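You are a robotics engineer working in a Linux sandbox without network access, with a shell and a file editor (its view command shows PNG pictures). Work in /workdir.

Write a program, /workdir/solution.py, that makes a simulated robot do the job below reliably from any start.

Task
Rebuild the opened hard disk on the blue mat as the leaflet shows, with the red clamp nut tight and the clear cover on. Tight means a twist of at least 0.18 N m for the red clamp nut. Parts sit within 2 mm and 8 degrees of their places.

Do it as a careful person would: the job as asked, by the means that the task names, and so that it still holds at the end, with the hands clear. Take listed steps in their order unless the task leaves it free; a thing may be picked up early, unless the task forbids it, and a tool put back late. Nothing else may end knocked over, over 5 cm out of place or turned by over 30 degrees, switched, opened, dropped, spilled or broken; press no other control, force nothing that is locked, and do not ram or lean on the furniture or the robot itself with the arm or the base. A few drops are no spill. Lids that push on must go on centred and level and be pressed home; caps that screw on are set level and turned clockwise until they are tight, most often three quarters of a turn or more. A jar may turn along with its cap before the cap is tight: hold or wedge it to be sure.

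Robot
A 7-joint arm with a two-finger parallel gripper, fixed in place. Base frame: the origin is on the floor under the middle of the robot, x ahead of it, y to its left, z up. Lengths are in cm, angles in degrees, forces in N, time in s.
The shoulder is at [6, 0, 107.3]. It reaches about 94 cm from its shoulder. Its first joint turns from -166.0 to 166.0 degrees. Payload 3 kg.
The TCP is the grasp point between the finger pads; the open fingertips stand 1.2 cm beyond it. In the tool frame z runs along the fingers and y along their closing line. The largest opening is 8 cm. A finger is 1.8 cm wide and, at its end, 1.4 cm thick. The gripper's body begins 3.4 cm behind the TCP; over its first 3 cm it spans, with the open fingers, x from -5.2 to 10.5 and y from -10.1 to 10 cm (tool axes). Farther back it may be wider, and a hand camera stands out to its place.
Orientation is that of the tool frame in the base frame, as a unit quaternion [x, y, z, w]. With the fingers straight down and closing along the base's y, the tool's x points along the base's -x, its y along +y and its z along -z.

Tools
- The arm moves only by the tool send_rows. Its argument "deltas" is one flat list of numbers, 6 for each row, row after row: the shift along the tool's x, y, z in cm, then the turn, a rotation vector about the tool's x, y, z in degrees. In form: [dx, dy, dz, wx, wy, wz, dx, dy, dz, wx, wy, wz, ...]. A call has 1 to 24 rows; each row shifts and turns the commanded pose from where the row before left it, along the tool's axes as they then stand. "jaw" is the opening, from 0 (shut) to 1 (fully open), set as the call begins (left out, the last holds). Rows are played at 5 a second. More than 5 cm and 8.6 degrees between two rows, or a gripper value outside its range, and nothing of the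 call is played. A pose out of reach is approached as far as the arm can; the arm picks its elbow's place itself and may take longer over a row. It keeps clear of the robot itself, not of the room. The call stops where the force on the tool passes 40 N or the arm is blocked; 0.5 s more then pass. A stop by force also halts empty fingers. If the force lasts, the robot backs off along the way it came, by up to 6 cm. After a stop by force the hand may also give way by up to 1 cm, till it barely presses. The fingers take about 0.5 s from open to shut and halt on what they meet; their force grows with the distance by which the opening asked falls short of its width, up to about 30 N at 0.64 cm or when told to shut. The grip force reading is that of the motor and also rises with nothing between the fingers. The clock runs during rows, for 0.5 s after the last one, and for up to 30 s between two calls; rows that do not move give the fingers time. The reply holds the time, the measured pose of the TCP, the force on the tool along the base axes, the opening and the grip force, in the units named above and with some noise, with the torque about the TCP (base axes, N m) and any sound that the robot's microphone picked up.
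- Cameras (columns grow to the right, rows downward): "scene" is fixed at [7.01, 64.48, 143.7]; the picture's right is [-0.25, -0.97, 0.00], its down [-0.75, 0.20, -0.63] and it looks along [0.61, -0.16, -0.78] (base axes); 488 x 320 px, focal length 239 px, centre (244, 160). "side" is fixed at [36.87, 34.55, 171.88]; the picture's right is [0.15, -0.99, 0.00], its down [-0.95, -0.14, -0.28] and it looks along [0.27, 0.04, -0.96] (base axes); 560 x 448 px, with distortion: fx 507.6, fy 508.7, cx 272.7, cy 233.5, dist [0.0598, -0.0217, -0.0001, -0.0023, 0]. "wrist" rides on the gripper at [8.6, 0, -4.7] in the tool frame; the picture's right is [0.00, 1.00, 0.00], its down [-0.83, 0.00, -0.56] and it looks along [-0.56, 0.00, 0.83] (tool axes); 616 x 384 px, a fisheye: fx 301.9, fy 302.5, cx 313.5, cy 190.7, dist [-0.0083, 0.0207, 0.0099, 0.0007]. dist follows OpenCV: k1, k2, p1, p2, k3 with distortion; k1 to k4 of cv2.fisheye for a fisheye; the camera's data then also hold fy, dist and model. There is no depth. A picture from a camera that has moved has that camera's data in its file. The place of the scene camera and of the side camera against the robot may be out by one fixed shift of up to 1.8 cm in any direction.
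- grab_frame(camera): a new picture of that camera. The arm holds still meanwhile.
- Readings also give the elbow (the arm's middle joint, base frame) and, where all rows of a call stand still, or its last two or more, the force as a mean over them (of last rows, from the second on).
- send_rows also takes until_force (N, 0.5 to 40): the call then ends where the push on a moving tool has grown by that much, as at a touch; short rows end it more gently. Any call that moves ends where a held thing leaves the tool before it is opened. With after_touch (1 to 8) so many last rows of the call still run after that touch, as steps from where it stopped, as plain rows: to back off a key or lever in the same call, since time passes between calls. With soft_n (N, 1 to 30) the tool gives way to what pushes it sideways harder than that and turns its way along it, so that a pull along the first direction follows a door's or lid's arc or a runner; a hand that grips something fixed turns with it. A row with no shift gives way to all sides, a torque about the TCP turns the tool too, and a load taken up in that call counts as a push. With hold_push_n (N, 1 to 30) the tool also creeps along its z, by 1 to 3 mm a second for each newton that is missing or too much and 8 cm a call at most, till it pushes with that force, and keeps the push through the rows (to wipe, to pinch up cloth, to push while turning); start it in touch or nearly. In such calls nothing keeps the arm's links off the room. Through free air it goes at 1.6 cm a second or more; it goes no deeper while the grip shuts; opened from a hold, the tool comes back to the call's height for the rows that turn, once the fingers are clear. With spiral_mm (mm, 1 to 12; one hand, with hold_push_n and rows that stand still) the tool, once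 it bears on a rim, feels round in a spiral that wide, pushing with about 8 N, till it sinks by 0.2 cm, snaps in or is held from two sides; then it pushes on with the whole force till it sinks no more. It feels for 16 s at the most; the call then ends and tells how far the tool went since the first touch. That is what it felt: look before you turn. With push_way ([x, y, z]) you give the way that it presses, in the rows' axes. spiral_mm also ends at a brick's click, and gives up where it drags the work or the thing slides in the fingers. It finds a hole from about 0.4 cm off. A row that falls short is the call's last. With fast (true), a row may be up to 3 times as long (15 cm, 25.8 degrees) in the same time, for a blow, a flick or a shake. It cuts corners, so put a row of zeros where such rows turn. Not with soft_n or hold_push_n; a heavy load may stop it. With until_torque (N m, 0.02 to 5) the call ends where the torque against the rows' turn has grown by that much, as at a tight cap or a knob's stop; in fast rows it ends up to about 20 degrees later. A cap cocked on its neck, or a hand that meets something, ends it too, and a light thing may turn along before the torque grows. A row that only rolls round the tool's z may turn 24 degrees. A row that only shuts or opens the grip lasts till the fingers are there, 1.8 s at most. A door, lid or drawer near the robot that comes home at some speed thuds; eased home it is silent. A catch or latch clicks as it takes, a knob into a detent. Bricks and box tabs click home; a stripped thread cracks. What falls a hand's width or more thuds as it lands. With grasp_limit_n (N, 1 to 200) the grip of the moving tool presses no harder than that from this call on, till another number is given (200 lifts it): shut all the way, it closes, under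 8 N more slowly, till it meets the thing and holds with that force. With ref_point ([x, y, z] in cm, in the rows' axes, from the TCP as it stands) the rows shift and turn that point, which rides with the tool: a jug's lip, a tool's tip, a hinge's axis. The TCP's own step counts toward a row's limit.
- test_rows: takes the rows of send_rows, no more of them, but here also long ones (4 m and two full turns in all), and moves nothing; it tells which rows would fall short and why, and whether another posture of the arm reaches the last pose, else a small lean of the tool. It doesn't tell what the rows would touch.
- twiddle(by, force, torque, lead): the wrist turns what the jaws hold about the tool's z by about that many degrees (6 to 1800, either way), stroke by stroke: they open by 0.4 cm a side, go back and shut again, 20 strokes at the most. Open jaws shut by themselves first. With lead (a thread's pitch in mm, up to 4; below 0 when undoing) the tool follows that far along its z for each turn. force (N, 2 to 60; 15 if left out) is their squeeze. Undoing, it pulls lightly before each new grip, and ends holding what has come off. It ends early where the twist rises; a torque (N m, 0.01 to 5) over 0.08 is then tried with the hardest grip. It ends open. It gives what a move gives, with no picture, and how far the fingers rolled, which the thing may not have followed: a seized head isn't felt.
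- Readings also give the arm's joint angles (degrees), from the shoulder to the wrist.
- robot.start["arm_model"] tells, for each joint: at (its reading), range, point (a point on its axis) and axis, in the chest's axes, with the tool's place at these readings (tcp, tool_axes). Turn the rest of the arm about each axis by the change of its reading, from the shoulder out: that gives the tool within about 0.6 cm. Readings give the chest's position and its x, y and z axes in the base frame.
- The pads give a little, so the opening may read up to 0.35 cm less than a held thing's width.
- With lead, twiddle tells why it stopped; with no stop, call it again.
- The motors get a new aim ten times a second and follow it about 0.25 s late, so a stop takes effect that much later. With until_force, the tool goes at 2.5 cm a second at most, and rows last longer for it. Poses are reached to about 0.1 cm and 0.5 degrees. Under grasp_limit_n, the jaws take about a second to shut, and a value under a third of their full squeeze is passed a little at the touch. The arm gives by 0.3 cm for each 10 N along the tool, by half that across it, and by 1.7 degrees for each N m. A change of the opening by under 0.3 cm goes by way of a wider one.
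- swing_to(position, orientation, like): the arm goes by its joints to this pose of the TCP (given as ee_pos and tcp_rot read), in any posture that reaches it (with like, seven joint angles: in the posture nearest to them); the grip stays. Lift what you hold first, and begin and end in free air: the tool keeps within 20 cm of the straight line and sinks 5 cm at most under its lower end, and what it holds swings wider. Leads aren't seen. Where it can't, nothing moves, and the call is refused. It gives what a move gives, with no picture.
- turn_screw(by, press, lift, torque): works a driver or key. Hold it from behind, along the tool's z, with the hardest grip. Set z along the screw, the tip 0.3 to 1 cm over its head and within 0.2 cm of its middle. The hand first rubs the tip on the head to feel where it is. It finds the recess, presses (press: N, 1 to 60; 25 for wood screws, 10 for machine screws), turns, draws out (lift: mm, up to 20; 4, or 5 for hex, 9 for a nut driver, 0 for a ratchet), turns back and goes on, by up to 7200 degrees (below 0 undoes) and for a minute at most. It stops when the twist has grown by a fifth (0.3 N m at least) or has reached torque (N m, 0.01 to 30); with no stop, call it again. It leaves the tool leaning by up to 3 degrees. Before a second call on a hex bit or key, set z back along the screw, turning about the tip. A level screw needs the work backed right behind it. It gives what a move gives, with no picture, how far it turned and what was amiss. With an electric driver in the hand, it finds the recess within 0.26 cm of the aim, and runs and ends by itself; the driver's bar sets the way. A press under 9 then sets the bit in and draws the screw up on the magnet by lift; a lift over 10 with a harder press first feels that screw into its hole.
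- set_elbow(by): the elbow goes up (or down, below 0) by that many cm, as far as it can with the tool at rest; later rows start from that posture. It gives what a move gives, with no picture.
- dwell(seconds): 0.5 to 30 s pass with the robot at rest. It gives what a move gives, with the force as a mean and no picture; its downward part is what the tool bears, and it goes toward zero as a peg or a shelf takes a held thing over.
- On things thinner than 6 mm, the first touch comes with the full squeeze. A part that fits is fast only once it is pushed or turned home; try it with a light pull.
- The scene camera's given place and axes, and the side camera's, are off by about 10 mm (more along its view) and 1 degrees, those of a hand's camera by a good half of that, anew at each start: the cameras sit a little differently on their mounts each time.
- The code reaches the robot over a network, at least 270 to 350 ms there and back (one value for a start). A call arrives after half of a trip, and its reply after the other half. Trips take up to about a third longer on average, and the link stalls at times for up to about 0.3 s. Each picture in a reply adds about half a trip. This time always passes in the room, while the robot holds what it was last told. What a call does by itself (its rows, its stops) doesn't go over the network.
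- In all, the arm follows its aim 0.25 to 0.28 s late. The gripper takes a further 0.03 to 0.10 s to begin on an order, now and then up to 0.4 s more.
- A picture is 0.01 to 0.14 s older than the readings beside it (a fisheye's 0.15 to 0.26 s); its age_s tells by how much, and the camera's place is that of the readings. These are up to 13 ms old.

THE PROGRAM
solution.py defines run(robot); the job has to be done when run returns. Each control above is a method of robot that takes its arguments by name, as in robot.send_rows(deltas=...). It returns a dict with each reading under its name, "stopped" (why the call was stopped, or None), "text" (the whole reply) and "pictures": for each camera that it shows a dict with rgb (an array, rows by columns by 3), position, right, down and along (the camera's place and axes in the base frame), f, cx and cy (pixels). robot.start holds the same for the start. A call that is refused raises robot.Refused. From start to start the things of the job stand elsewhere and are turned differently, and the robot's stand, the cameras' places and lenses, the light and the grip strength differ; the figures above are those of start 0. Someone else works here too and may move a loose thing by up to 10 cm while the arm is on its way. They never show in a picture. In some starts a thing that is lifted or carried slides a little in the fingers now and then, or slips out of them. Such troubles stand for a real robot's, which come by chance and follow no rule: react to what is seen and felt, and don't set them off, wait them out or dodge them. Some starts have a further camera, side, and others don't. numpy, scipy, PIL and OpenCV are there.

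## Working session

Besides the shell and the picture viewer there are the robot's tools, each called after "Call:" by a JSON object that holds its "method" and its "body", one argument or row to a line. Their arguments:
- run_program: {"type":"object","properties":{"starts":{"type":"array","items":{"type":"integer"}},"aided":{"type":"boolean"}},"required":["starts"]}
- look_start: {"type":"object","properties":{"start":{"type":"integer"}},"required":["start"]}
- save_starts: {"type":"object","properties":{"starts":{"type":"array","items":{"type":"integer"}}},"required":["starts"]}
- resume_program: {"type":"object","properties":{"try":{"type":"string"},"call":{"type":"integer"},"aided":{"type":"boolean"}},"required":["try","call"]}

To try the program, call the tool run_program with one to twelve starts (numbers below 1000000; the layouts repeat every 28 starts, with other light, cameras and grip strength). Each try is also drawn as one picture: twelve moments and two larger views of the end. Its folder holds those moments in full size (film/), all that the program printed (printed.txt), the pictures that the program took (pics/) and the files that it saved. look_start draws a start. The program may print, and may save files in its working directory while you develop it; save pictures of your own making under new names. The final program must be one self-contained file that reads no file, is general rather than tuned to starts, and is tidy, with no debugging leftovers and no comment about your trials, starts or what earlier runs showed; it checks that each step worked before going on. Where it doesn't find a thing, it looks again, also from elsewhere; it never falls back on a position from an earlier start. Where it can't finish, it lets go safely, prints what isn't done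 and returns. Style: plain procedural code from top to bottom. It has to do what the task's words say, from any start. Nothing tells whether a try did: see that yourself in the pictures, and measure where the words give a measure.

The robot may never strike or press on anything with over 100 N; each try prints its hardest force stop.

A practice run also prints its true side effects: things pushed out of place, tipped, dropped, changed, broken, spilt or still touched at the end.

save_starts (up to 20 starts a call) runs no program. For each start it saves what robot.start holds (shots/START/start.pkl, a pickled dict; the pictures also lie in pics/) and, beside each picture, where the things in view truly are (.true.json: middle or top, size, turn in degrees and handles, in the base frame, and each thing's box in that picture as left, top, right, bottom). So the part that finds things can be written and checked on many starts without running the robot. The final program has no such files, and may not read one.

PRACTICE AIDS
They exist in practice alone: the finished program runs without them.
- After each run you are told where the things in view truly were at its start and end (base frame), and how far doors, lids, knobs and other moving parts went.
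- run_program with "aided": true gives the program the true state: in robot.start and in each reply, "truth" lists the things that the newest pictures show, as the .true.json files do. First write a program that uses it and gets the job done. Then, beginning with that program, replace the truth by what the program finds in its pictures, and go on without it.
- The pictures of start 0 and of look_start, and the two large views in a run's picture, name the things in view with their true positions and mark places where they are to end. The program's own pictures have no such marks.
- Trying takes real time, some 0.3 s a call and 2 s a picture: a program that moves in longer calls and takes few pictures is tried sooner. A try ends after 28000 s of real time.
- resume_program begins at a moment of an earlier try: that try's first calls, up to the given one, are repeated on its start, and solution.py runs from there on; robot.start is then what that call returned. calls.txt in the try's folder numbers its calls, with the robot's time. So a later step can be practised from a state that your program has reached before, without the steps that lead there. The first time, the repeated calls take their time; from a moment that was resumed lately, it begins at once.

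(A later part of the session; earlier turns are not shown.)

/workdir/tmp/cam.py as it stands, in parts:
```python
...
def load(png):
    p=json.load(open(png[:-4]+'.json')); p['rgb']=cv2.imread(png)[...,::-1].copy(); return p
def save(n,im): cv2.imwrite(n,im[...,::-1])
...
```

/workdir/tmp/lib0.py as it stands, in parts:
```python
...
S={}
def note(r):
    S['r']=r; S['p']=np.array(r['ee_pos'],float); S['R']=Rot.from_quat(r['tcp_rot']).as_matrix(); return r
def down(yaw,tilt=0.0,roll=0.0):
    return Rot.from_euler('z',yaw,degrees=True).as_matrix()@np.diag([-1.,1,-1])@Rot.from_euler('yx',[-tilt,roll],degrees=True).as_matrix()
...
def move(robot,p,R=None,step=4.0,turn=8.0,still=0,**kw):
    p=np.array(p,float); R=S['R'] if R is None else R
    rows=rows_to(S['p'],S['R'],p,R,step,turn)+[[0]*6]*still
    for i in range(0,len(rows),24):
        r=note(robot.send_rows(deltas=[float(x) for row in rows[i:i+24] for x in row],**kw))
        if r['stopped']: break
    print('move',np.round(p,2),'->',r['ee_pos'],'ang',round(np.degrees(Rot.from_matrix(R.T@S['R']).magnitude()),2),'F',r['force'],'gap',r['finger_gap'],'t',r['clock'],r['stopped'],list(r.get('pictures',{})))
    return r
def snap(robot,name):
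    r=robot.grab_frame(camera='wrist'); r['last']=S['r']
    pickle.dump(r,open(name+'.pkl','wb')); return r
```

View /workdir/tmp/a.png

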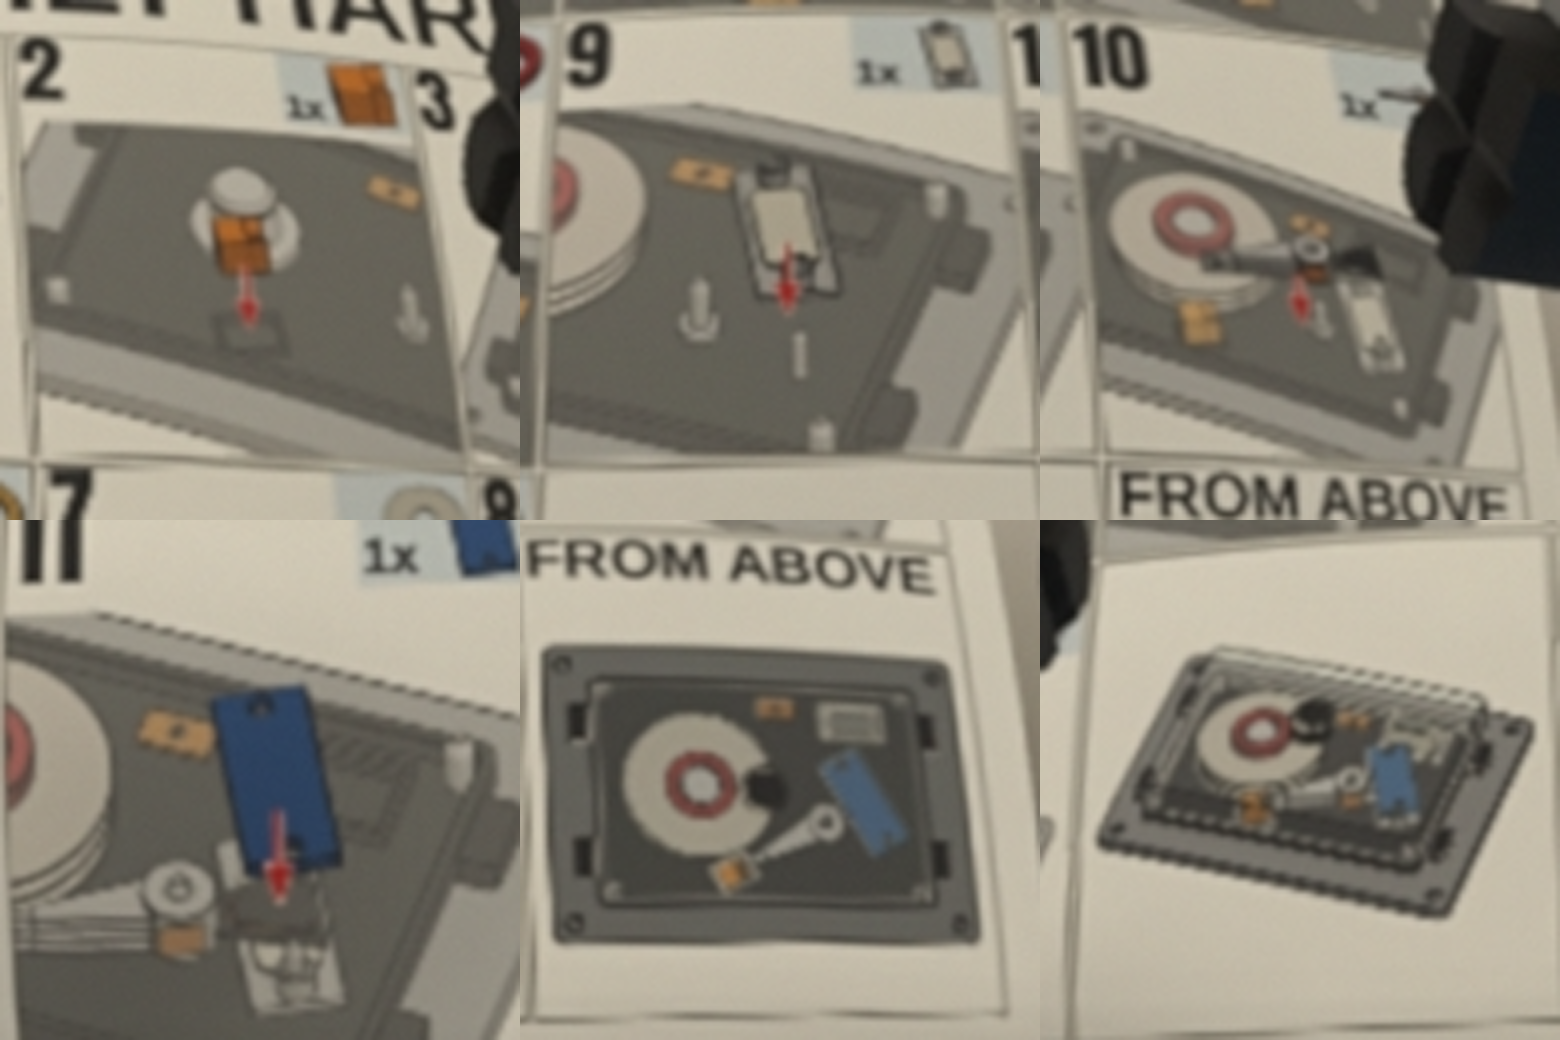

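View /workdir/tmp/m.png

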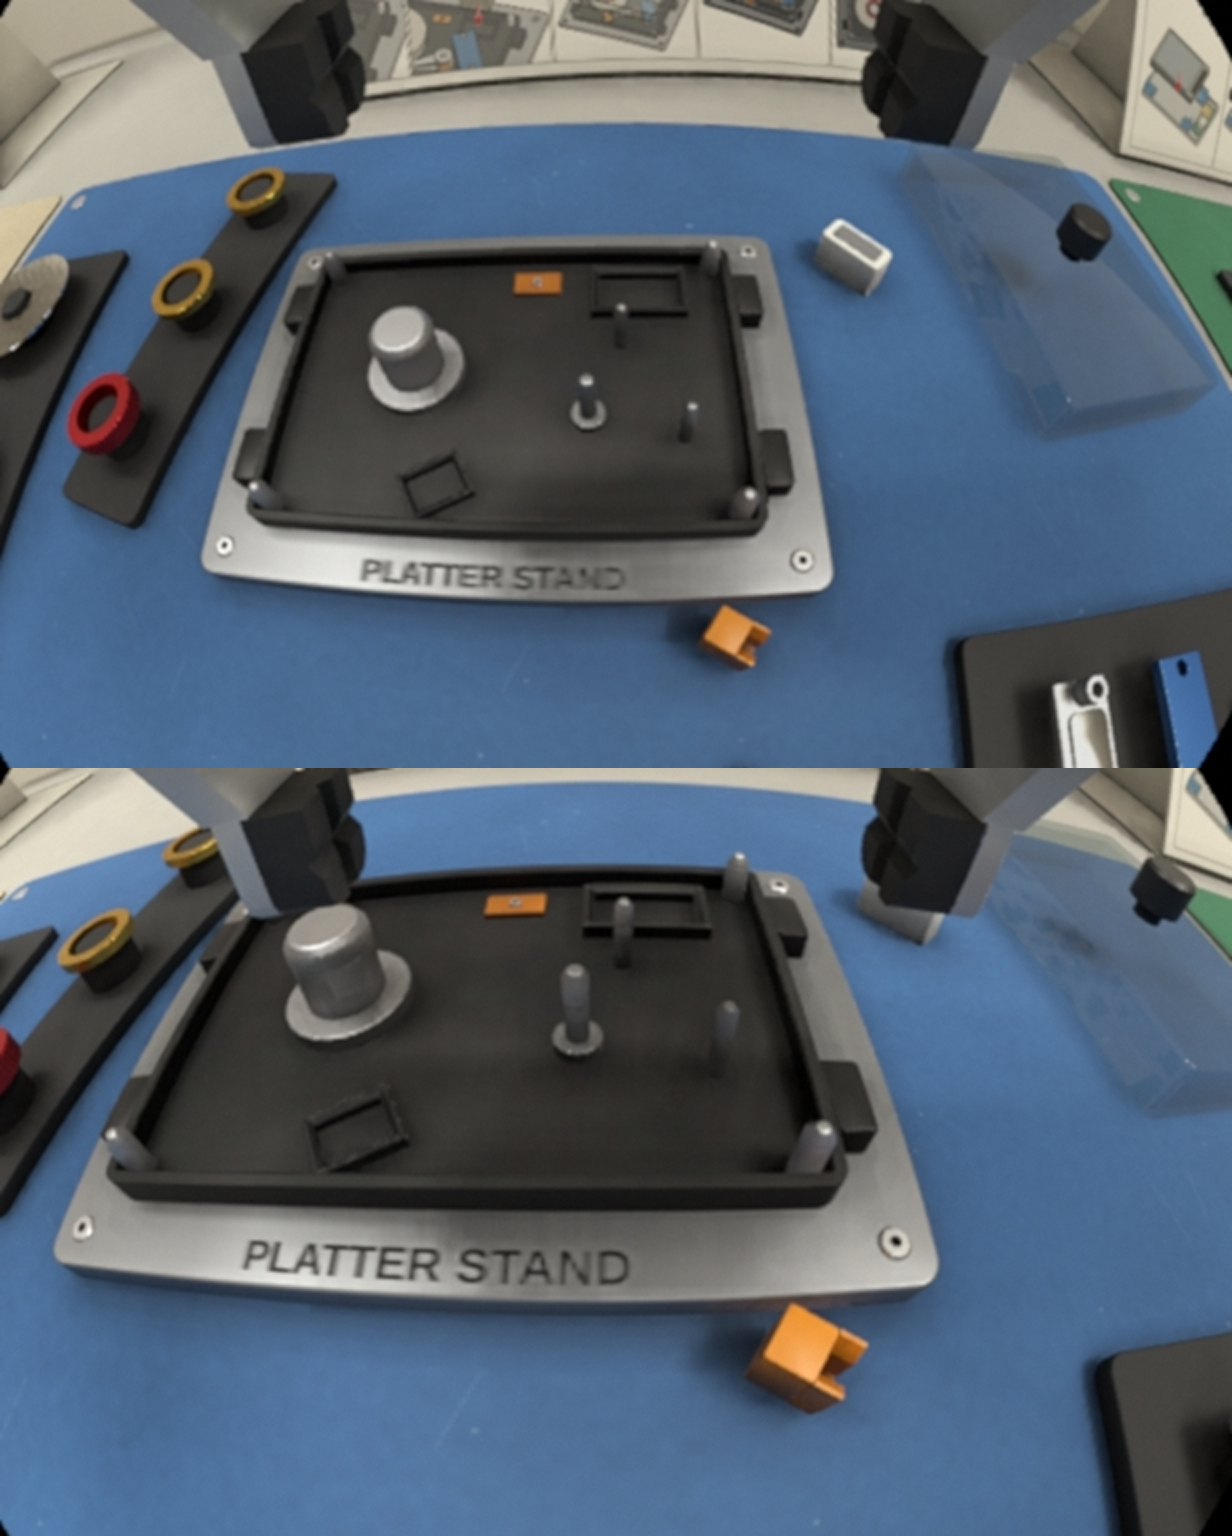

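```bash
cd /workdir; cat > tmp/v.py <<'E'
import sys; sys.path.insert(0,'tmp')
from cam import *
import glob
d='runs/005_start0/'
def L(n):
    return pickle.load(open(d+n+'.pkl','rb'))['pictures']['wrist']
def crop(n,x,y,w,h,s=3):
    return cv2.resize(L(n)['rgb'][::-1,::-1][y:y+h,x:x+w],None,fx=s,fy=s,interpolation=cv2.INTER_CUBIC)
a=np.hstack([crop(n,180,20,250,220,2.4) for n in ('plat1','ring1','head1')])
b=np.hstack([crop(n,180,20,250,220,2.4) for n in ('ramp1','yoke1','filt1')])
c=np.hstack([crop(n,x,20,250,220,2.4) for n,x in (('cover0',250),('plat0',180),('ring0',180))])
save('tmp/a.png',np.vstack([a,b,c]))
r=pickle.load(open(d+'drive0.pkl','rb')); print(r.keys()); print(r['truth'][:2]); print({k:v for k,v in r['pictures']['wrist'].items() if k!='rgb'}); print(r['last']['ee_pos'],r['last']['tcp_rot'])
import itertools
names={}
for f in glob.glob(d+'*.pkl'):
    for t in pickle.load(open(f,'rb')).get('truth',[]): names[t['name']]=t
for n,t in names.items(): print(t)
E
python3 tmp/v.py
```

```text
dict_keys(['stopped', 'text', 'taken', 'truth', 'pictures', 'last'])
[{'name': 'platter', 'centre': [46.3, 65.2, 77.3], 'size': [6.5, 6.5, 0.1], 'yaw': -43.0, 'tilt': 0, 'foot_top_z': [77.2, 77.3]}, {'name': 'spacer ring', 'centre': [59.2, 60.3, 77.2], 'size': [2.9, 2.9, 0.4], 'yaw': -56.0, 'tilt': 0, 'foot_top_z': [77.0, 77.4]}]
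{'position': array([55.81, 34.96, 92.78]), 'right': array([-0.7052,  0.709 ,  0.0047]), 'down': array([0.5906, 0.5839, 0.5571]), 'along': array([ 0.3922,  0.3957, -0.8304]), 'f': 301.9, 'cx': 313.5, 'cy': 190.7, 'fy': 302.5, 'dist': array([-0.0083,  0.0207,  0.0099,  0.0007]), 'model': 'fisheye', 'age_s': 0.162}
[61.86, 40.9, 88.1] [-0.382, 0.924, 0.001, -0.003]
{'name': 'platter', 'centre': [33.3, 51.4, 77.3], 'size': [6.5, 6.5, 0.1], 'yaw': -43.0, 'tilt': 0, 'foot_top_z': [77.2, 77.3]}
{'name': 'spacer ring', 'centre': [54.3, 57.1, 77.2], 'size': [2.9, 2.9, 0.4], 'yaw': -56.0, 'tilt': 0, 'foot_top_z': [77.0, 77.4]}
{'name': 'orange head ramp', 'centre': [60.1, 34.9, 75.9], 'size': [1.4, 1.0, 1.5], 'yaw': -79.0, 'tilt': 0, 'foot_top_z': [75.2, 76.7]}
{'name': 'silver magnet yoke', 'centre': [63.5, 24.5, 77.1], 'size': [2.0, 4.6, 1.0], 'yaw': -47.0, 'tilt': 0, 'foot_top_z': [76.6, 77.6]}
{'name': 'head stack', 'centre': [54.0, 32.2, 75.9], 'size': [7.4, 2.3, 1.4], 'yaw': -15.0, 'tilt': 0, 'foot_top_z': [75.2, 76.6]}
{'name': 'blue magnet yoke', 'centre': [66.3, 21.4, 76.9], 'size': [2.0, 4.6, 0.6], 'yaw': -47.0, 'tilt': 0, 'foot_top_z': [76.6, 77.1]}
{'name': 'white air filter', 'centre': [74.1, 40.0, 76.0], 'size': [2.6, 1.4, 1.6], 'yaw': -91.0, 'tilt': 0, 'foot_top_z': [75.2, 76.8]}
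{'name': 'clear service cover', 'centre': [81.5, 32.6, 77.3], 'size': [14.7, 10.2, 4.3], 'yaw': -129.0, 'tilt': 0, 'foot_top_z': [75.2, 79.4]}
{'name': 'red clamp nut', 'centre': [49.4, 53.8, 77.4], 'size': [3.0, 3.0, 0.8], 'yaw': -56.0, 'tilt': 0, 'foot_top_z': [77.0, 77.7]}
{'name': 'leaflet', 'centre': [85.5, 63.9, 88.3], 'size': [42.0, 19.3, 26.5], 'yaw': -41.0, 'tilt': 0, 'foot_top_z': [75.0, 101.5]}
{'name': 'ring board', 'centre': [54.3, 57.1, 76.2], 'size': [4.6, 18.0, 2.1], 'yaw': -56.0, 'tilt': 0, 'foot_top_z': [75.2, 77.3]}
{'name': 'parts board', 'centre': [67.4, 20.2, 76.4], 'size': [18.0, 8.4, 2.4], 'yaw': -47.0, 'tilt': 0, 'foot_top_z': [75.2, 77.6]}
{'name': 'small bare drive', 'centre': [94.9, 16.1, 77.0], 'size': [7.8, 5.4, 0.8], 'yaw': -45.0, 'tilt': 0, 'foot_top_z': [76.6, 77.4]}
{'name': 'platter board', 'centre': [39.8, 58.3, 76.4], 'size': [8.4, 28.0, 2.4], 'yaw': -43.0, 'tilt': 0, 'foot_top_z': [75.2, 77.6]}
{'name': 'orange boot stick', 'centre': [30.6, 73.2, 78.2], 'size': [1.8, 0.8, 4.7], 'yaw': -45.0, 'tilt': 0, 'foot_top_z': [75.8, 80.5]}
{'name': 'purple cache battery', 'centre': [23.0, 64.0, 77.3], 'size': [1.8, 3.4, 4.2], 'yaw': -57.0, 'tilt': 0, 'foot_top_z': [75.2, 79.4]}
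{'name': 'brass chip shield', 'centre': [86.4, 7.6, 76.9], 'size': [1.4, 1.4, 0.7], 'yaw': -45.0, 'tilt': 0, 'foot_top_z': [76.6, 77.2]}
{'name': 'white dust filter', 'centre': [37.2, 76.7, 78.8], 'size': [0.6, 6.0, 6.0], 'yaw': -45.0, 'tilt': 0, 'foot_top_z': [75.8, 81.8]}
{'name': 'green bridge board', 'centre': [90.0, 11.1, 77.0], 'size': [1.9, 4.6, 0.9], 'yaw': -45.0, 'tilt': 0, 'foot_top_z': [76.6, 77.5]}
```

View /workdir/tmp/a.png

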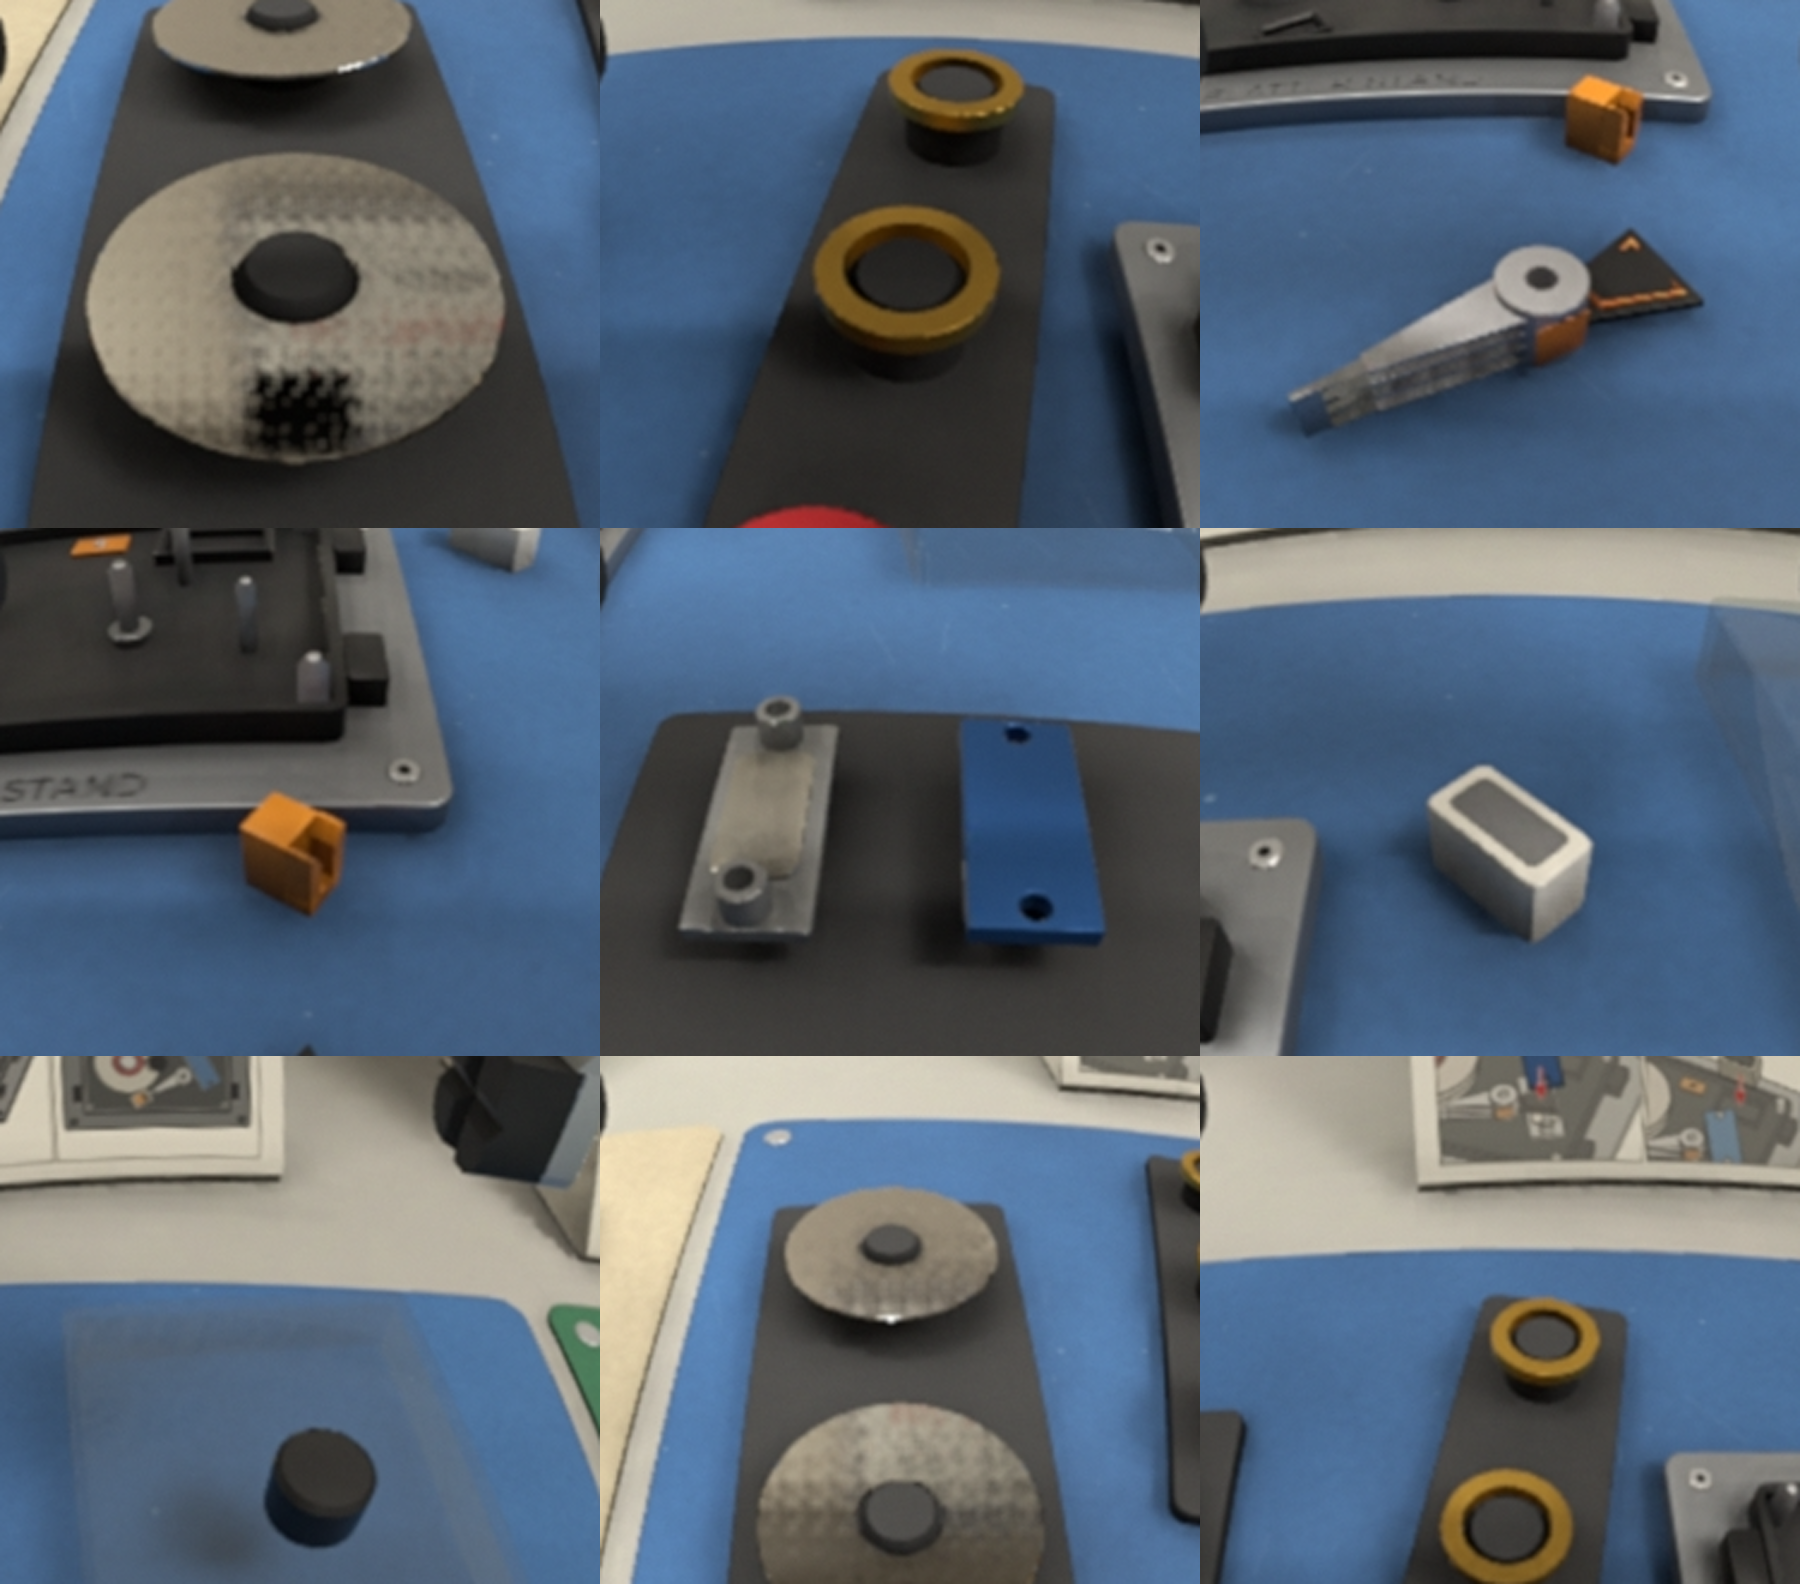

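View /workdir/runs/005_start0/film.png

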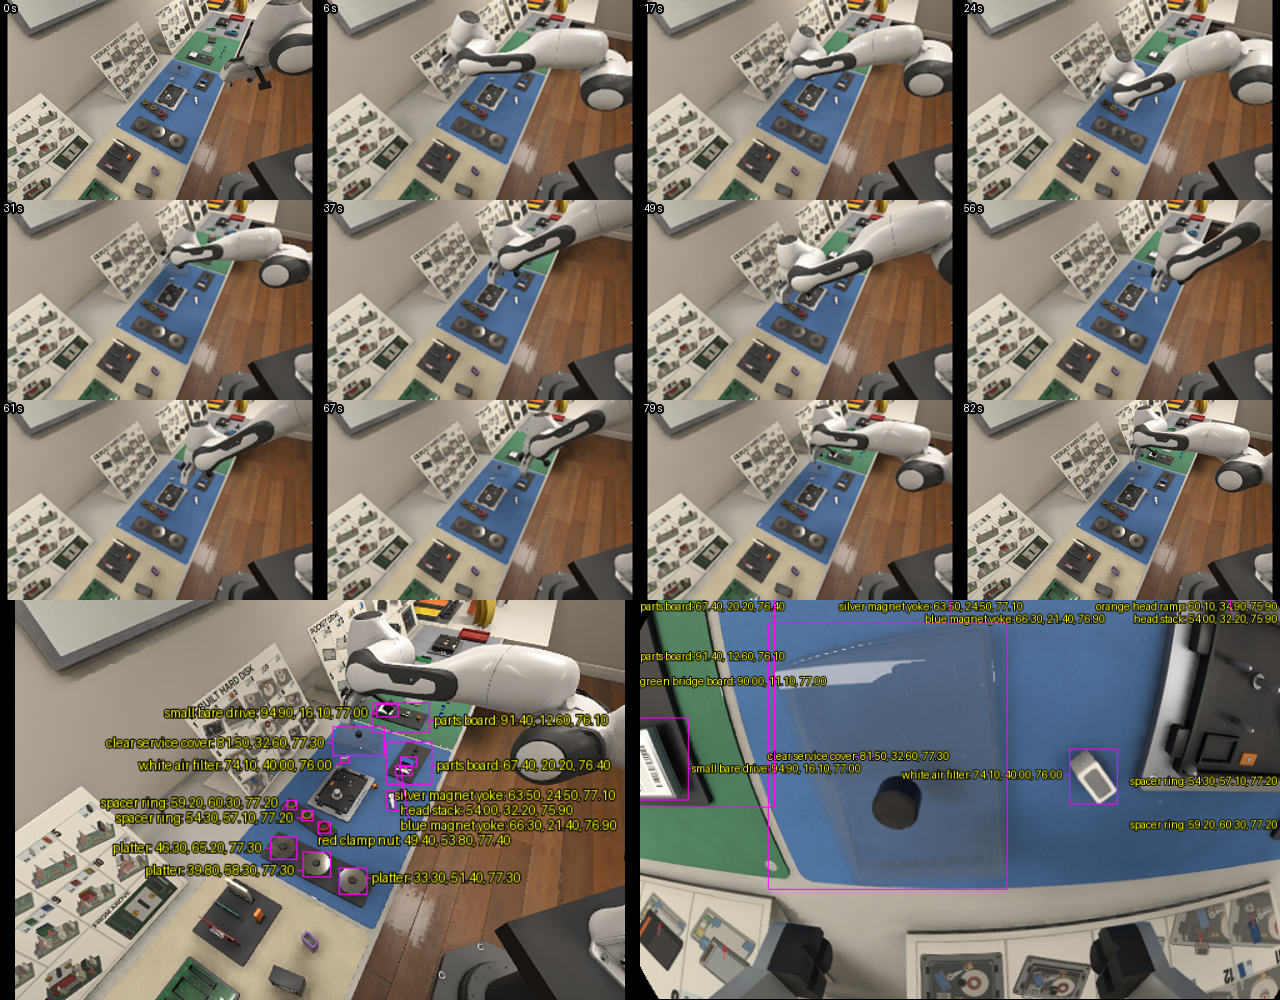

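```bash
cd /workdir; cat > tmp/e2.py <<'E'
def run(robot):
    note(robot.start)
    c=np.array([62.,43.,0])
    move(robot,c+[0,0,86],down(45),still=2)
    def raw(rows,**kw):
        p0,R0=S['p'],S['R']
        r=note(robot.send_rows(deltas=[float(x) for row in rows for x in row],**kw))
        print('raw',np.round(np.sum(rows,0),3),len(rows),'moved',np.round(R0.T@(S['p']-p0),2),np.round(np.degrees(Rot.from_matrix(R0.T@S['R']).as_rotvec()),2),r['ee_pos'],r['finger_gap'],r['grip_force'],r['clock'],r.get('mean force'))
    Z=[0]*6
    for k in range(4): raw([Z])
    for d in (0.03,0.03,0.03,0.03,-0.03,-0.03,-0.03,-0.03,0.1,0.1,-0.1,-0.1,0.3,-0.3,1,-1,1,-1):
        raw([[d,0,0,0,0,0],Z])
    for d in (0.05,0.05,0.05,-0.05,-0.05,-0.05,0.2,-0.2,1,-1):
        raw([[0,d,0,0,0,0],Z])
    for d in (0.05,0.05,0.05,-0.05,-0.05,-0.05,0.2,-0.2,1,-1,2,-2):
        raw([[0,0,d,0,0,0],Z])
    for d in (0.2,0.2,0.2,-0.2,-0.2,-0.2,1,-1):
        raw([[0,0,0,0,0,d],Z])
    for j in (0.8,0.6,0.4,0.2,0.1,0,1):
        raw([Z,Z,Z],jaw=j); snap(robot,f'jaw{j}')
    k=0
    for yaw in (-45,0,45,90,135,180,225):
        for z,t in ((82,0),(87,-22)):
            move(robot,c+[0,0,z],down(yaw,t),still=3); snap(robot,f'd{k}'); k+=1
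    move(robot,c+[0,0,88],down(45),still=3)
    for t,ro in ((25,0),(0,20),(0,-20),(-34,0)):
        move(robot,c+[0,0,88],down(45,t,ro),still=3); snap(robot,f'd{k}'); k+=1
    move(robot,c+[0,0,90],down(45),still=3)
    for nm,q in (('head',(56.5,33.2)),('yoke',(65,23))):
        for i,(yaw,t) in enumerate(((-50,0),(10,15),(70,0),(130,0),(200,0),(45,-25))):
            move(robot,[q[0],q[1],81 if t>=0 else 85],down(yaw,t),still=3); snap(robot,f'{nm}{i}')
        move(robot,[q[0],q[1],88],down(45))
E
cat tmp/lib0.py tmp/e2.py > solution.py
```

```text
(no output)
```

Call:
{"method": "run_program", "body": {
  "starts": [0]
}}

```text
start 0: the program ran to its end; ended at 195 s after 132 calls; force stops 0; side effects: none; picture: runs/006_start0/film.png
truly, at the start (base frame, cm): platter middle [46.3, 65.2, 77.3], turned -43.0 degrees; spacer ring middle [59.2, 60.3, 77.2], turned -56.0 degrees; platter middle [39.8, 58.3, 77.3], turned -43.0 degrees; spacer ring middle [54.3, 57.1, 77.2], turned -56.0 degrees; platter middle [33.3, 51.4, 77.3], turned -43.0 degrees; orange head ramp middle [60.1, 34.9, 75.9], turned -79.0 degrees; silver magnet yoke middle [63.5, 24.5, 77.1], turned -47.0 degrees; head stack middle [54.0, 32.2, 75.9], turned -15.0 degrees; blue magnet yoke middle [66.3, 21.4, 76.9], turned -47.0 degrees; white air filter middle [74.1, 40.0, 76.0], turned -91.0 degrees; clear service cover middle [81.5, 32.6, 77.3], turned -129.0 degrees; red clamp nut middle [49.4, 53.8, 77.4], turned -56.0 degrees; parts board middle [67.4, 20.2, 76.4], turned -47.0 degrees; platter board middle [39.8, 58.3, 76.4], turned -43.0 degrees; ring board middle [54.3, 57.1, 76.2], turned -56.0 degrees
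truly, at the end (base frame, cm): platter middle [46.3, 65.2, 77.3], turned -43.0 degrees; spacer ring middle [59.2, 60.3, 77.2], turned -56.0 degrees; platter middle [39.8, 58.3, 77.3], turned -43.0 degrees; spacer ring middle [54.3, 57.1, 77.2], turned -56.0 degrees; platter middle [33.3, 51.4, 77.3], turned -43.0 degrees; orange head ramp middle [60.1, 34.9, 75.9], turned -79.0 degrees; silver magnet yoke middle [63.5, 24.5, 77.1], turned -47.0 degrees; head stack middle [54.0, 32.2, 75.9], turned -15.0 degrees; blue magnet yoke middle [66.3, 21.4, 76.9], turned -47.0 degrees; white air filter middle [74.1, 40.0, 76.0], turned -91.0 degrees; clear service cover middle [81.5, 32.6, 77.3], turned -129.0 degrees; red clamp nut middle [49.4, 53.8, 77.4], turned -56.0 degrees; parts board middle [67.4, 20.2, 76.4], turned -47.0 degrees; brass chip shield middle [86.4, 7.6, 76.9], turned -45.0 degrees; green bridge board middle [90.0, 11.1, 77.0], turned -45.0 degrees; parts board middle [91.4, 12.6, 76.1], turned -45.0 degrees
ang 0.28 F [0.0, 1.3, 0.5] gap 7.96 t 108.2 None []
move [62. 43. 87.] -> [62.03, 42.88, 86.92] ang 0.4 F [-0.4, -0.2, 0.1] gap 7.96 t 110.8 None []
move [62. 43. 82.] -> [62.0, 42.96, 82.06] ang 0.32 F [-0.2, 0.3, -0.1] gap 7.96 t 114.1 None []
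move [62. 43. 87.] -> [61.97, 43.0, 86.93] ang 0.27 F [0.6, -0.7, 0.3] gap 7.96 t 116.6 None []
move [62. 43. 82.] -> [62.05, 43.03, 81.99] ang 0.14 F [0.7, 0.3, -0.1] gap 7.96 t 119.9 None []
move [62. 43. 87.] -> [62.02, 43.06, 86.94] ang 0.38 F [0.4, -0.6, 0.4] gap 7.96 t 122.4 None []
move [62. 43. 88.] -> [62.04, 43.03, 88.12] ang 0.45 F [0.1, -0.6, -0.5] gap 7.96 t 129.7 None []
move [62. 43. 88.] -> [62.05, 42.96, 87.93] ang 0.04 F [-0.9, -0.5, 0.1] gap 7.96 t 131.9 None []
move [62. 43. 88.] -> [61.95, 43.01, 87.93] ang 0.38 F [0.4, -0.9, 0.1] gap 7.96 t 134.6 None []
move [62. 43. 88.] -> [62.08, 42.99, 88.03] ang 0.35 F [0.0, -0.5, 0.1] gap 7.96 t 137.5 None []
move [62. 43. 88.] -> [61.82, 42.91, 87.99] ang 8.92 F [0.1, 0.0, 0.6] gap 7.96 t 139.9 None []
move [62. 43. 90.] -> [62.01, 42.96, 90.06] ang 0.26 F [0.3, 0.4, -0.4] gap 7.96 t 142.8 None []
move [56.5 33.2 81. ] -> [56.53, 33.21, 80.94] ang 0.13 F [0.5, -0.1, -0.2] gap 7.96 t 146.7 None []
move [56.5 33.2 81. ] -> [56.47, 33.14, 81.08] ang 0.31 F [-0.2, -0.2, 0.6] gap 7.96 t 150.2 None []
move [56.5 33.2 81. ] -> [56.5, 33.23, 81.0] ang 0.26 F [-0.3, 0.0, 0.2] gap 7.96 t 153.6 None []
move [56.5 33.2 81. ] -> [56.53, 33.21, 81.02] ang 0.51 F [-0.3, -0.8, -0.4] gap 7.96 t 157.1 None []
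move [56.5 33.2 81. ] -> [56.52, 33.24, 81.05] ang 0.49 F [-0.1, 0.8, -0.5] gap 7.96 t 160.9 None []
move [56.5 33.2 85. ] -> [56.51, 33.19, 84.94] ang 0.56 F [0.2, 0.0, 0.0] gap 7.96 t 166.9 None []
move [56.5 33.2 88. ] -> [56.57, 33.1, 88.08] ang 0.28 F [0.0, 0.3, 0.2] gap 7.96 t 169.1 None []
move [65. 23. 81.] -> [64.97, 23.19, 80.96] ang 0.37 F [0.4, -0.7, -0.5] gap 7.96 t 172.9 None []
move [65. 23. 81.] -> [65.0, 23.0, 80.96] ang 0.36 F [-0.4, 0.3, 0.3] gap 7.96 t 176.4 None []
move [65. 23. 81.] -> [64.96, 22.93, 80.88] ang 0.31 F [0.1, -1.1, 0.4] gap 7.96 t 179.9 None []
move [65. 23. 81.] -> [65.05, 23.02, 81.07] ang 0.33 F [0.4, 0.2, -0.7] gap 7.96 t 183.5 None []
move [65. 23. 81.] -> [64.93, 22.99, 80.91] ang 0.23 F [0.1, -0.4, -0.1] gap 7.96 t 187.2 None []
move [65. 23. 85.] -> [65.05, 22.93, 85.05] ang 0.28 F [-0.4, -0.3, -0.5] gap 7.96 t 193.1 None []
move [65. 23. 88.] -> [64.92, 23.05, 88.0] ang 0.14 F [0.1, -0.8, -0.4] gap 7.96 t 195.2 None []
```

```bash
cd /workdir; d=$(ls -d runs/*start0 | tail -1); echo $d; cut -c1-200 $d/printed.txt | head -70
```

```text
runs/006_start0
move [62. 43. 86.] -> [62.11, 43.06, 86.12] ang 0.26 F [-0.1, -0.2, 0.6] gap 7.98 t 2.9 None []
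raw [0 0 0 0 0 0] 1 moved [ 0.01 -0.01 -0.01] [0. 0. 0.] [62.11, 43.05, 86.13] 7.98 0.1 3.9 [0.39, -0.16, -0.2]
raw [0 0 0 0 0 0] 1 moved [-0.   -0.    0.01] [0. 0. 0.] [62.11, 43.05, 86.12] 7.98 0.0 5.0 [0.14, 0.4, -0.1]
raw [0 0 0 0 0 0] 1 moved [0. 0. 0.] [0. 0. 0.] [62.11, 43.05, 86.12] 7.98 0.0 6.0 [0.09, 0.14, -0.09]
raw [0 0 0 0 0 0] 1 moved [0. 0. 0.] [0. 0. 0.] [62.11, 43.05, 86.12] 7.98 0.1 7.0 [0.4, 0.23, 0.16]
raw [0.03 0.   0.   0.   0.   0.  ] 2 moved [0. 0. 0.] [0. 0. 0.] [62.11, 43.05, 86.12] 7.98 0.1 8.2 None
raw [0.03 0.   0.   0.   0.   0.  ] 2 moved [0.16 0.04 0.08] [0. 0. 0.] [61.97, 42.97, 86.04] 7.98 0.0 9.5 None
raw [0.03 0.   0.   0.   0.   0.  ] 2 moved [ 0.06 -0.05 -0.  ] [0. 0. 0.] [61.96, 42.89, 86.04] 7.98 0.0 10.8 None
raw [0.03 0.   0.   0.   0.   0.  ] 2 moved [0. 0. 0.] [0. 0. 0.] [61.96, 42.89, 86.04] 7.98 0.0 12.0 None
raw [-0.03  0.    0.    0.    0.    0.  ] 2 moved [ 0.    0.   -0.01] [0. 0. 0.] [61.96, 42.89, 86.05] 7.98 0.1 13.3 None
raw [-0.03  0.    0.    0.    0.    0.  ] 2 moved [-0.09  0.05 -0.01] [0. 0. 0.] [61.99, 42.99, 86.06] 7.98 0.0 14.5 None
raw [-0.03  0.    0.    0.    0.    0.  ] 2 moved [ 0.01 -0.01 -0.  ] [0. 0. 0.] [61.99, 42.98, 86.06] 7.98 0.0 15.7 None
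raw [-0.03  0.    0.    0.    0.    0.  ] 2 moved [0.01 0.01 0.1 ] [0. 0. 0.] [61.97, 42.98, 85.96] 7.98 0.1 17.0 None
raw [0.1 0.  0.  0.  0.  0. ] 2 moved [0. 0. 0.] [0. 0. 0.] [61.97, 42.98, 85.96] 7.98 0.0 18.2 None
raw [0.1 0.  0.  0.  0.  0. ] 2 moved [ 0.13 -0.02  0.05] [0. 0. 0.] [61.89, 42.87, 85.91] 7.98 0.1 19.4 None
raw [-0.1  0.   0.   0.   0.   0. ] 2 moved [-0.06  0.01  0.  ] [0. 0. 0.] [61.92, 42.92, 85.91] 7.98 0.0 20.6 None
raw [-0.1  0.   0.   0.   0.   0. ] 2 moved [-0.13 -0.06 -0.  ] [0. 0. 0.] [62.05, 42.97, 85.91] 7.98 0.1 21.9 None
raw [0.3 0.  0.  0.  0.  0. ] 2 moved [ 0.31 -0.03 -0.01] [0. 0. 0.] [61.85, 42.73, 85.92] 7.98 0.1 23.1 None
raw [-0.3  0.   0.   0.   0.   0. ] 2 moved [-0.22 -0.04 -0.04] [0. 0. 0.] [62.03, 42.86, 85.96] 7.98 0.0 24.3 None
raw [1 0 0 0 0 0] 2 moved [0.95 0.01 0.02] [0. 0. 0.] [61.35, 42.2, 85.94] 7.98 0.1 25.5 None
raw [-1  0  0  0  0  0] 2 moved [-1.07  0.05  0.03] [0. 0. 0.] [62.07, 42.99, 85.91] 7.98 0.1 26.7 None
raw [1 0 0 0 0 0] 2 moved [ 1.15 -0.01 -0.02] [0. 0. 0.] [61.26, 42.17, 85.93] 7.98 0.0 27.9 None
raw [-1  0  0  0  0  0] 2 moved [-1.05  0.02 -0.06] [0. 0. 0.] [61.99, 42.93, 85.99] 7.98 0.0 29.2 None
raw [0.   0.05 0.   0.   0.   0.  ] 2 moved [-0.07  0.06  0.01] [0. 0. 0.] [62.0, 43.02, 85.98] 7.98 0.0 30.4 None
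raw [0.   0.05 0.   0.   0.   0.  ] 2 moved [0.05 0.09 0.01] [0. 0. 0.] [61.9, 43.05, 85.97] 7.98 0.1 31.6 None
raw [0.   0.05 0.   0.   0.   0.  ] 2 moved [0. 0. 0.] [0. 0. 0.] [61.9, 43.05, 85.97] 7.98 0.1 32.8 None
raw [ 0.   -0.05  0.    0.    0.    0.  ] 2 moved [0. 0. 0.] [0. 0. 0.] [61.9, 43.05, 85.97] 7.98 0.0 34.1 None
raw [ 0.   -0.05  0.    0.    0.    0.  ] 2 moved [-0.05 -0.12 -0.  ] [0. 0. 0.] [62.02, 43.0, 85.97] 7.98 0.0 35.3 None
raw [ 0.   -0.05  0.    0.    0.    0.  ] 2 moved [-0.    0.01  0.  ] [0. 0. 0.] [62.01, 43.01, 85.97] 7.98 0.0 36.5 None
raw [0.  0.2 0.  0.  0.  0. ] 2 moved [-0.01  0.23 -0.02] [0. 0. 0.] [61.85, 43.18, 85.99] 7.98 0.2 37.7 None
raw [ 0.  -0.2  0.   0.   0.   0. ] 2 moved [ 0.   -0.28 -0.  ] [0. 0. 0.] [62.05, 42.98, 85.99] 7.98 0.0 39.0 None
raw [0 1 0 0 0 0] 2 moved [-0.06  0.97  0.03] [0. 0. 0.] [61.41, 43.71, 85.96] 7.98 0.0 40.2 None
raw [ 0 -1  0  0  0  0] 2 moved [ 0.09 -0.95  0.08] [0. 0. 0.] [62.02, 42.98, 85.88] 7.98 0.1 41.4 None
raw [0.   0.   0.05 0.   0.   0.  ] 2 moved [-0.01  0.01 -0.01] [0. 0. 0.] [62.02, 43.0, 85.89] 7.98 0.0 42.6 None
raw [0.   0.   0.05 0.   0.   0.  ] 2 moved [0. 0. 0.] [ 0.04 -0.11 -0.11] [62.02, 43.0, 85.89] 7.98 0.1 43.9 None
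raw [0.   0.   0.05 0.   0.   0.  ] 2 moved [-0.01  0.02  0.1 ] [0. 0. 0.] [62.01, 43.02, 85.79] 7.98 0.0 45.1 None
raw [ 0.    0.   -0.05  0.    0.    0.  ] 2 moved [ 0.01 -0.02 -0.1 ] [0. 0. 0.] [62.02, 43.0, 85.89] 7.98 0.1 46.5 None
raw [ 0.    0.   -0.05  0.    0.    0.  ] 2 moved [0. 0. 0.] [0. 0. 0.] [62.02, 43.0, 85.89] 7.98 0.0 47.7 None
raw [ 0.    0.   -0.05  0.    0.    0.  ] 2 moved [ 0.01  0.01 -0.1 ] [0. 0. 0.] [62.01, 43.0, 85.99] 7.98 0.1 49.0 None
raw [0.  0.  0.2 0.  0.  0. ] 2 moved [ 0.   -0.01  0.22] [0. 0. 0.] [62.02, 42.99, 85.77] 7.98 0.0 50.2 None
raw [ 0.   0.  -0.2  0.   0.   0. ] 2 moved [ 0.08 -0.05 -0.14] [0. 0. 0.] [62.0, 42.9, 85.91] 7.98 0.1 51.4 None
raw [0 0 1 0 0 0] 2 moved [-0.01  0.01  0.97] [0. 0. 0.] [62.0, 42.92, 84.94] 7.98 0.1 52.6 None
raw [ 0  0 -1  0  0  0] 2 moved [ 0.02  0.02 -1.  ] [0. 0. 0.] [61.97, 42.92, 85.94] 7.98 0.0 53.8 None
raw [0 0 2 0 0 0] 2 moved [0.02 0.06 2.03] [0. 0. 0.] [61.91, 42.95, 83.91] 7.98 0.0 55.0 None
raw [ 0  0 -2  0  0  0] 2 moved [ 0.05 -0.08 -2.07] [0. 0. 0.] [61.93, 42.85, 85.98] 7.98 0.1 56.4 None
raw [0.  0.  0.  0.  0.  0.2] 2 moved [-0.01 -0.01  0.02] [0. 0. 0.] [61.94, 42.85, 85.96] 7.98 0.0 57.6 None
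raw [0.  0.  0.  0.  0.  0.2] 2 moved [-0.05  0.01 -0.02] [-0.04  0.1   0.62] [61.97, 42.89, 85.98] 7.98 0.0 58.8 None
raw [0.  0.  0.  0.  0.  0.2] 2 moved [ 0.    0.   -0.01] [-0.    0.   -0.04] [61.97, 42.89, 85.99] 7.98 0.0 60.1 None
raw [ 0.   0.   0.   0.   0.  -0.2] 2 moved [0. 0. 0.] [0. 0. 0.] [61.97, 42.89, 85.99] 7.98 0.1 61.4 None
raw [ 0.   0.   0.   0.   0.  -0.2] 2 moved [0. 0. 0.] [0. 0. 0.] [61.97, 42.89, 85.99] 7.98 0.1 62.6 None
raw [ 0.   0.   0.   0.   0.  -0.2] 2 moved [0. 0. 0.] [ 0.    0.   -0.57] [61.97, 42.89, 85.99] 7.98 0.0 63.8 None
raw [0 0 0 0 0 1] 2 moved [-0.11  0.06  0.  ] [-0.   -0.    1.08] [62.01, 43.01, 85.99] 7.98 0.2 65.0 None
raw [ 0  0  0  0  0 -1] 2 moved [0. 0. 0.] [ 0.    0.   -0.98] [62.01, 43.01, 85.99] 7.98 0.1 66.3 None
raw [0 0 0 0 0 0] 3 moved [0.01 0.01 0.  ] [0. 0. 0.] [62.0, 43.01, 85.99] 6.42 0.2 67.9 [-0.03, 0.11, -0.02]
raw [0 0 0 0 0 0] 3 moved [-0.01 -0.01 -0.  ] [0. 0. 0.] [62.01, 43.01, 85.99] 4.8 0.0 70.0 [0.0, 0.16, -0.1]
raw [0 0 0 0 0 0] 3 moved [0. 0. 0.] [0. 0. 0.] [62.01, 43.01, 85.99] 3.19 0.0 72.1 [0.03, 0.28, -0.17]
raw [0 0 0 0 0 0] 3 moved [0. 0. 0.] [0. 0. 0.] [62.01, 43.01, 85.99] 1.61 0.1 74.2 [0.04, -0.11, 0.0]
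raw [0 0 0 0 0 0] 3 moved [0. 0. 0.] [0. 0. 0.] [62.01, 43.01, 85.99] 0.78 0.2 76.1 [-0.1, -0.22, -0.23]
raw [0 0 0 0 0 0] 3 moved [0. 0. 0.] [0. 0. 0.] [62.01, 43.01, 85.99] 0.0 23.6 78.2 [0.13, 0.19, -0.12]
raw [0 0 0 0 0 0] 3 moved [0. 0. 0.] [0. 0. 0.] [62.01, 43.01, 85.99] 7.96 0.1 80.6 [-0.06, 0.13, 0.13]
move [62. 43. 82.] -> [62.04, 42.97, 82.03] ang 0.23 F [0.5, 0.2, 0.4] gap 7.96 t 84.9 None []
move [62. 43. 87.] -> [62.04, 43.05, 86.91] ang 0.08 F [0.1, 0.0, 0.4] gap 7.96 t 87.4 None []
move [62. 43. 82.] -> [61.96, 42.95, 82.05] ang 0.26 F [-0.2, 0.6, -0.6] gap 7.96 t 90.8 None []
move [62. 43. 87.] -> [62.03, 42.98, 87.09] ang 0.15 F [0.2, -0.7, -0.3] gap 7.96 t 93.3 None []
move [62. 43. 82.] -> [61.92, 43.05, 81.91] ang 0.26 F [-0.3, -0.2, 0.1] gap 7.96 t 96.6 None []
move [62. 43. 87.] -> [62.07, 42.87, 86.96] ang 0.26 F [0.6, -0.4, 0.6] gap 7.96 t 99.1 None []
move [62. 43. 82.] -> [61.94, 43.07, 82.1] ang 0.11 F [0.6, -0.2, 0.5] gap 7.96 t 102.4 None []
move [62. 43. 87.] -> [62.01, 43.01, 86.96] ang 0.2 F [0.5, 0.0, -0.4] gap 7.96 t 104.9 None []
move [62. 43. 82.] -> [61.98, 43.13, 82.08] ang 0.28 F [0.0, 1.3, 0.5] gap 7.96 t 108.2 None []
move [62. 43. 87.] -> [62.03, 42.88, 86.92] ang 0.4 F [-0.4, -0.2, 0.1] gap 7.96 t 110.8 None []
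```

```bash
cd /workdir; cat > tmp/v.py <<'E'
import sys; sys.path.insert(0,'tmp')
from cam import *
import glob
from scipy.spatial.transform import Rotation as Rot
d='runs/006_start0/'
def L(n):
    return pickle.load(open(d+n+'.pkl','rb'))['pictures']['wrist']
def crop(n,x,y,w,h,s=3):
    return cv2.resize(L(n)['rgb'][::-1,::-1][y:y+h,x:x+w],None,fx=s,fy=s,interpolation=cv2.INTER_CUBIC)
save('tmp/a.png',np.vstack([crop(f'jaw{j}',90,0,430,100,3) for j in (1,0.6,0.2,0)]))
ims=[L(f'd{k}')['rgb'][::-1,::-1][:300,60:560] for k in range(18)]
save('tmp/m.png',np.vstack([np.hstack(ims[i*3:i*3+3]) for i in range(6)]))
for k in range(0,18,2):
    r=pickle.load(open(d+f'd{k}.pkl','rb')); p=r['pictures']['wrist']; l=r['last']
    R=Rot.from_quat(l['tcp_rot']).as_matrix()
    print(np.round(R.T@(p['position']-l['ee_pos']),3),np.round(R.T@p['right'],4),np.round(R.T@p['along'],4))
E
python3 tmp/v.py
```

```text
[ 8.659  0.024 -4.672] [-6.e-04  1.e+00 -3.e-04] [-5.627e-01 -2.000e-04  8.267e-01]
[ 8.592  0.063 -4.624] [0.    1.    0.001] [-0.5619 -0.0009  0.8272]
[ 8.548  0.059 -4.622] [1.2e-03 1.0e+00 1.0e-04] [-5.623e-01  6.000e-04  8.270e-01]
[ 8.473  0.047 -4.642] [-1.e-03  1.e+00  1.e-04] [-5.611e-01 -7.000e-04  8.277e-01]
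[ 8.483 -0.056 -4.631] [-9.0000e-04  1.0001e+00 -0.0000e+00] [-5.612e-01 -5.000e-04  8.277e-01]
[ 8.538 -0.054 -4.636] [-2.4e-03  1.0e+00  1.0e-04] [-0.5622 -0.0015  0.827 ]
[ 8.607 -0.065 -4.654] [-1.9e-03  1.0e+00  6.0e-04] [-0.5628 -0.0016  0.8266]
[ 8.602  0.121 -4.642] [-0.0016  1.      0.0014] [-0.5617 -0.0021  0.8273]
[ 8.54   0.047 -4.624] [2.e-04 1.e+00 2.e-04] [-5.623e-01 -1.000e-04  8.269e-01]
```

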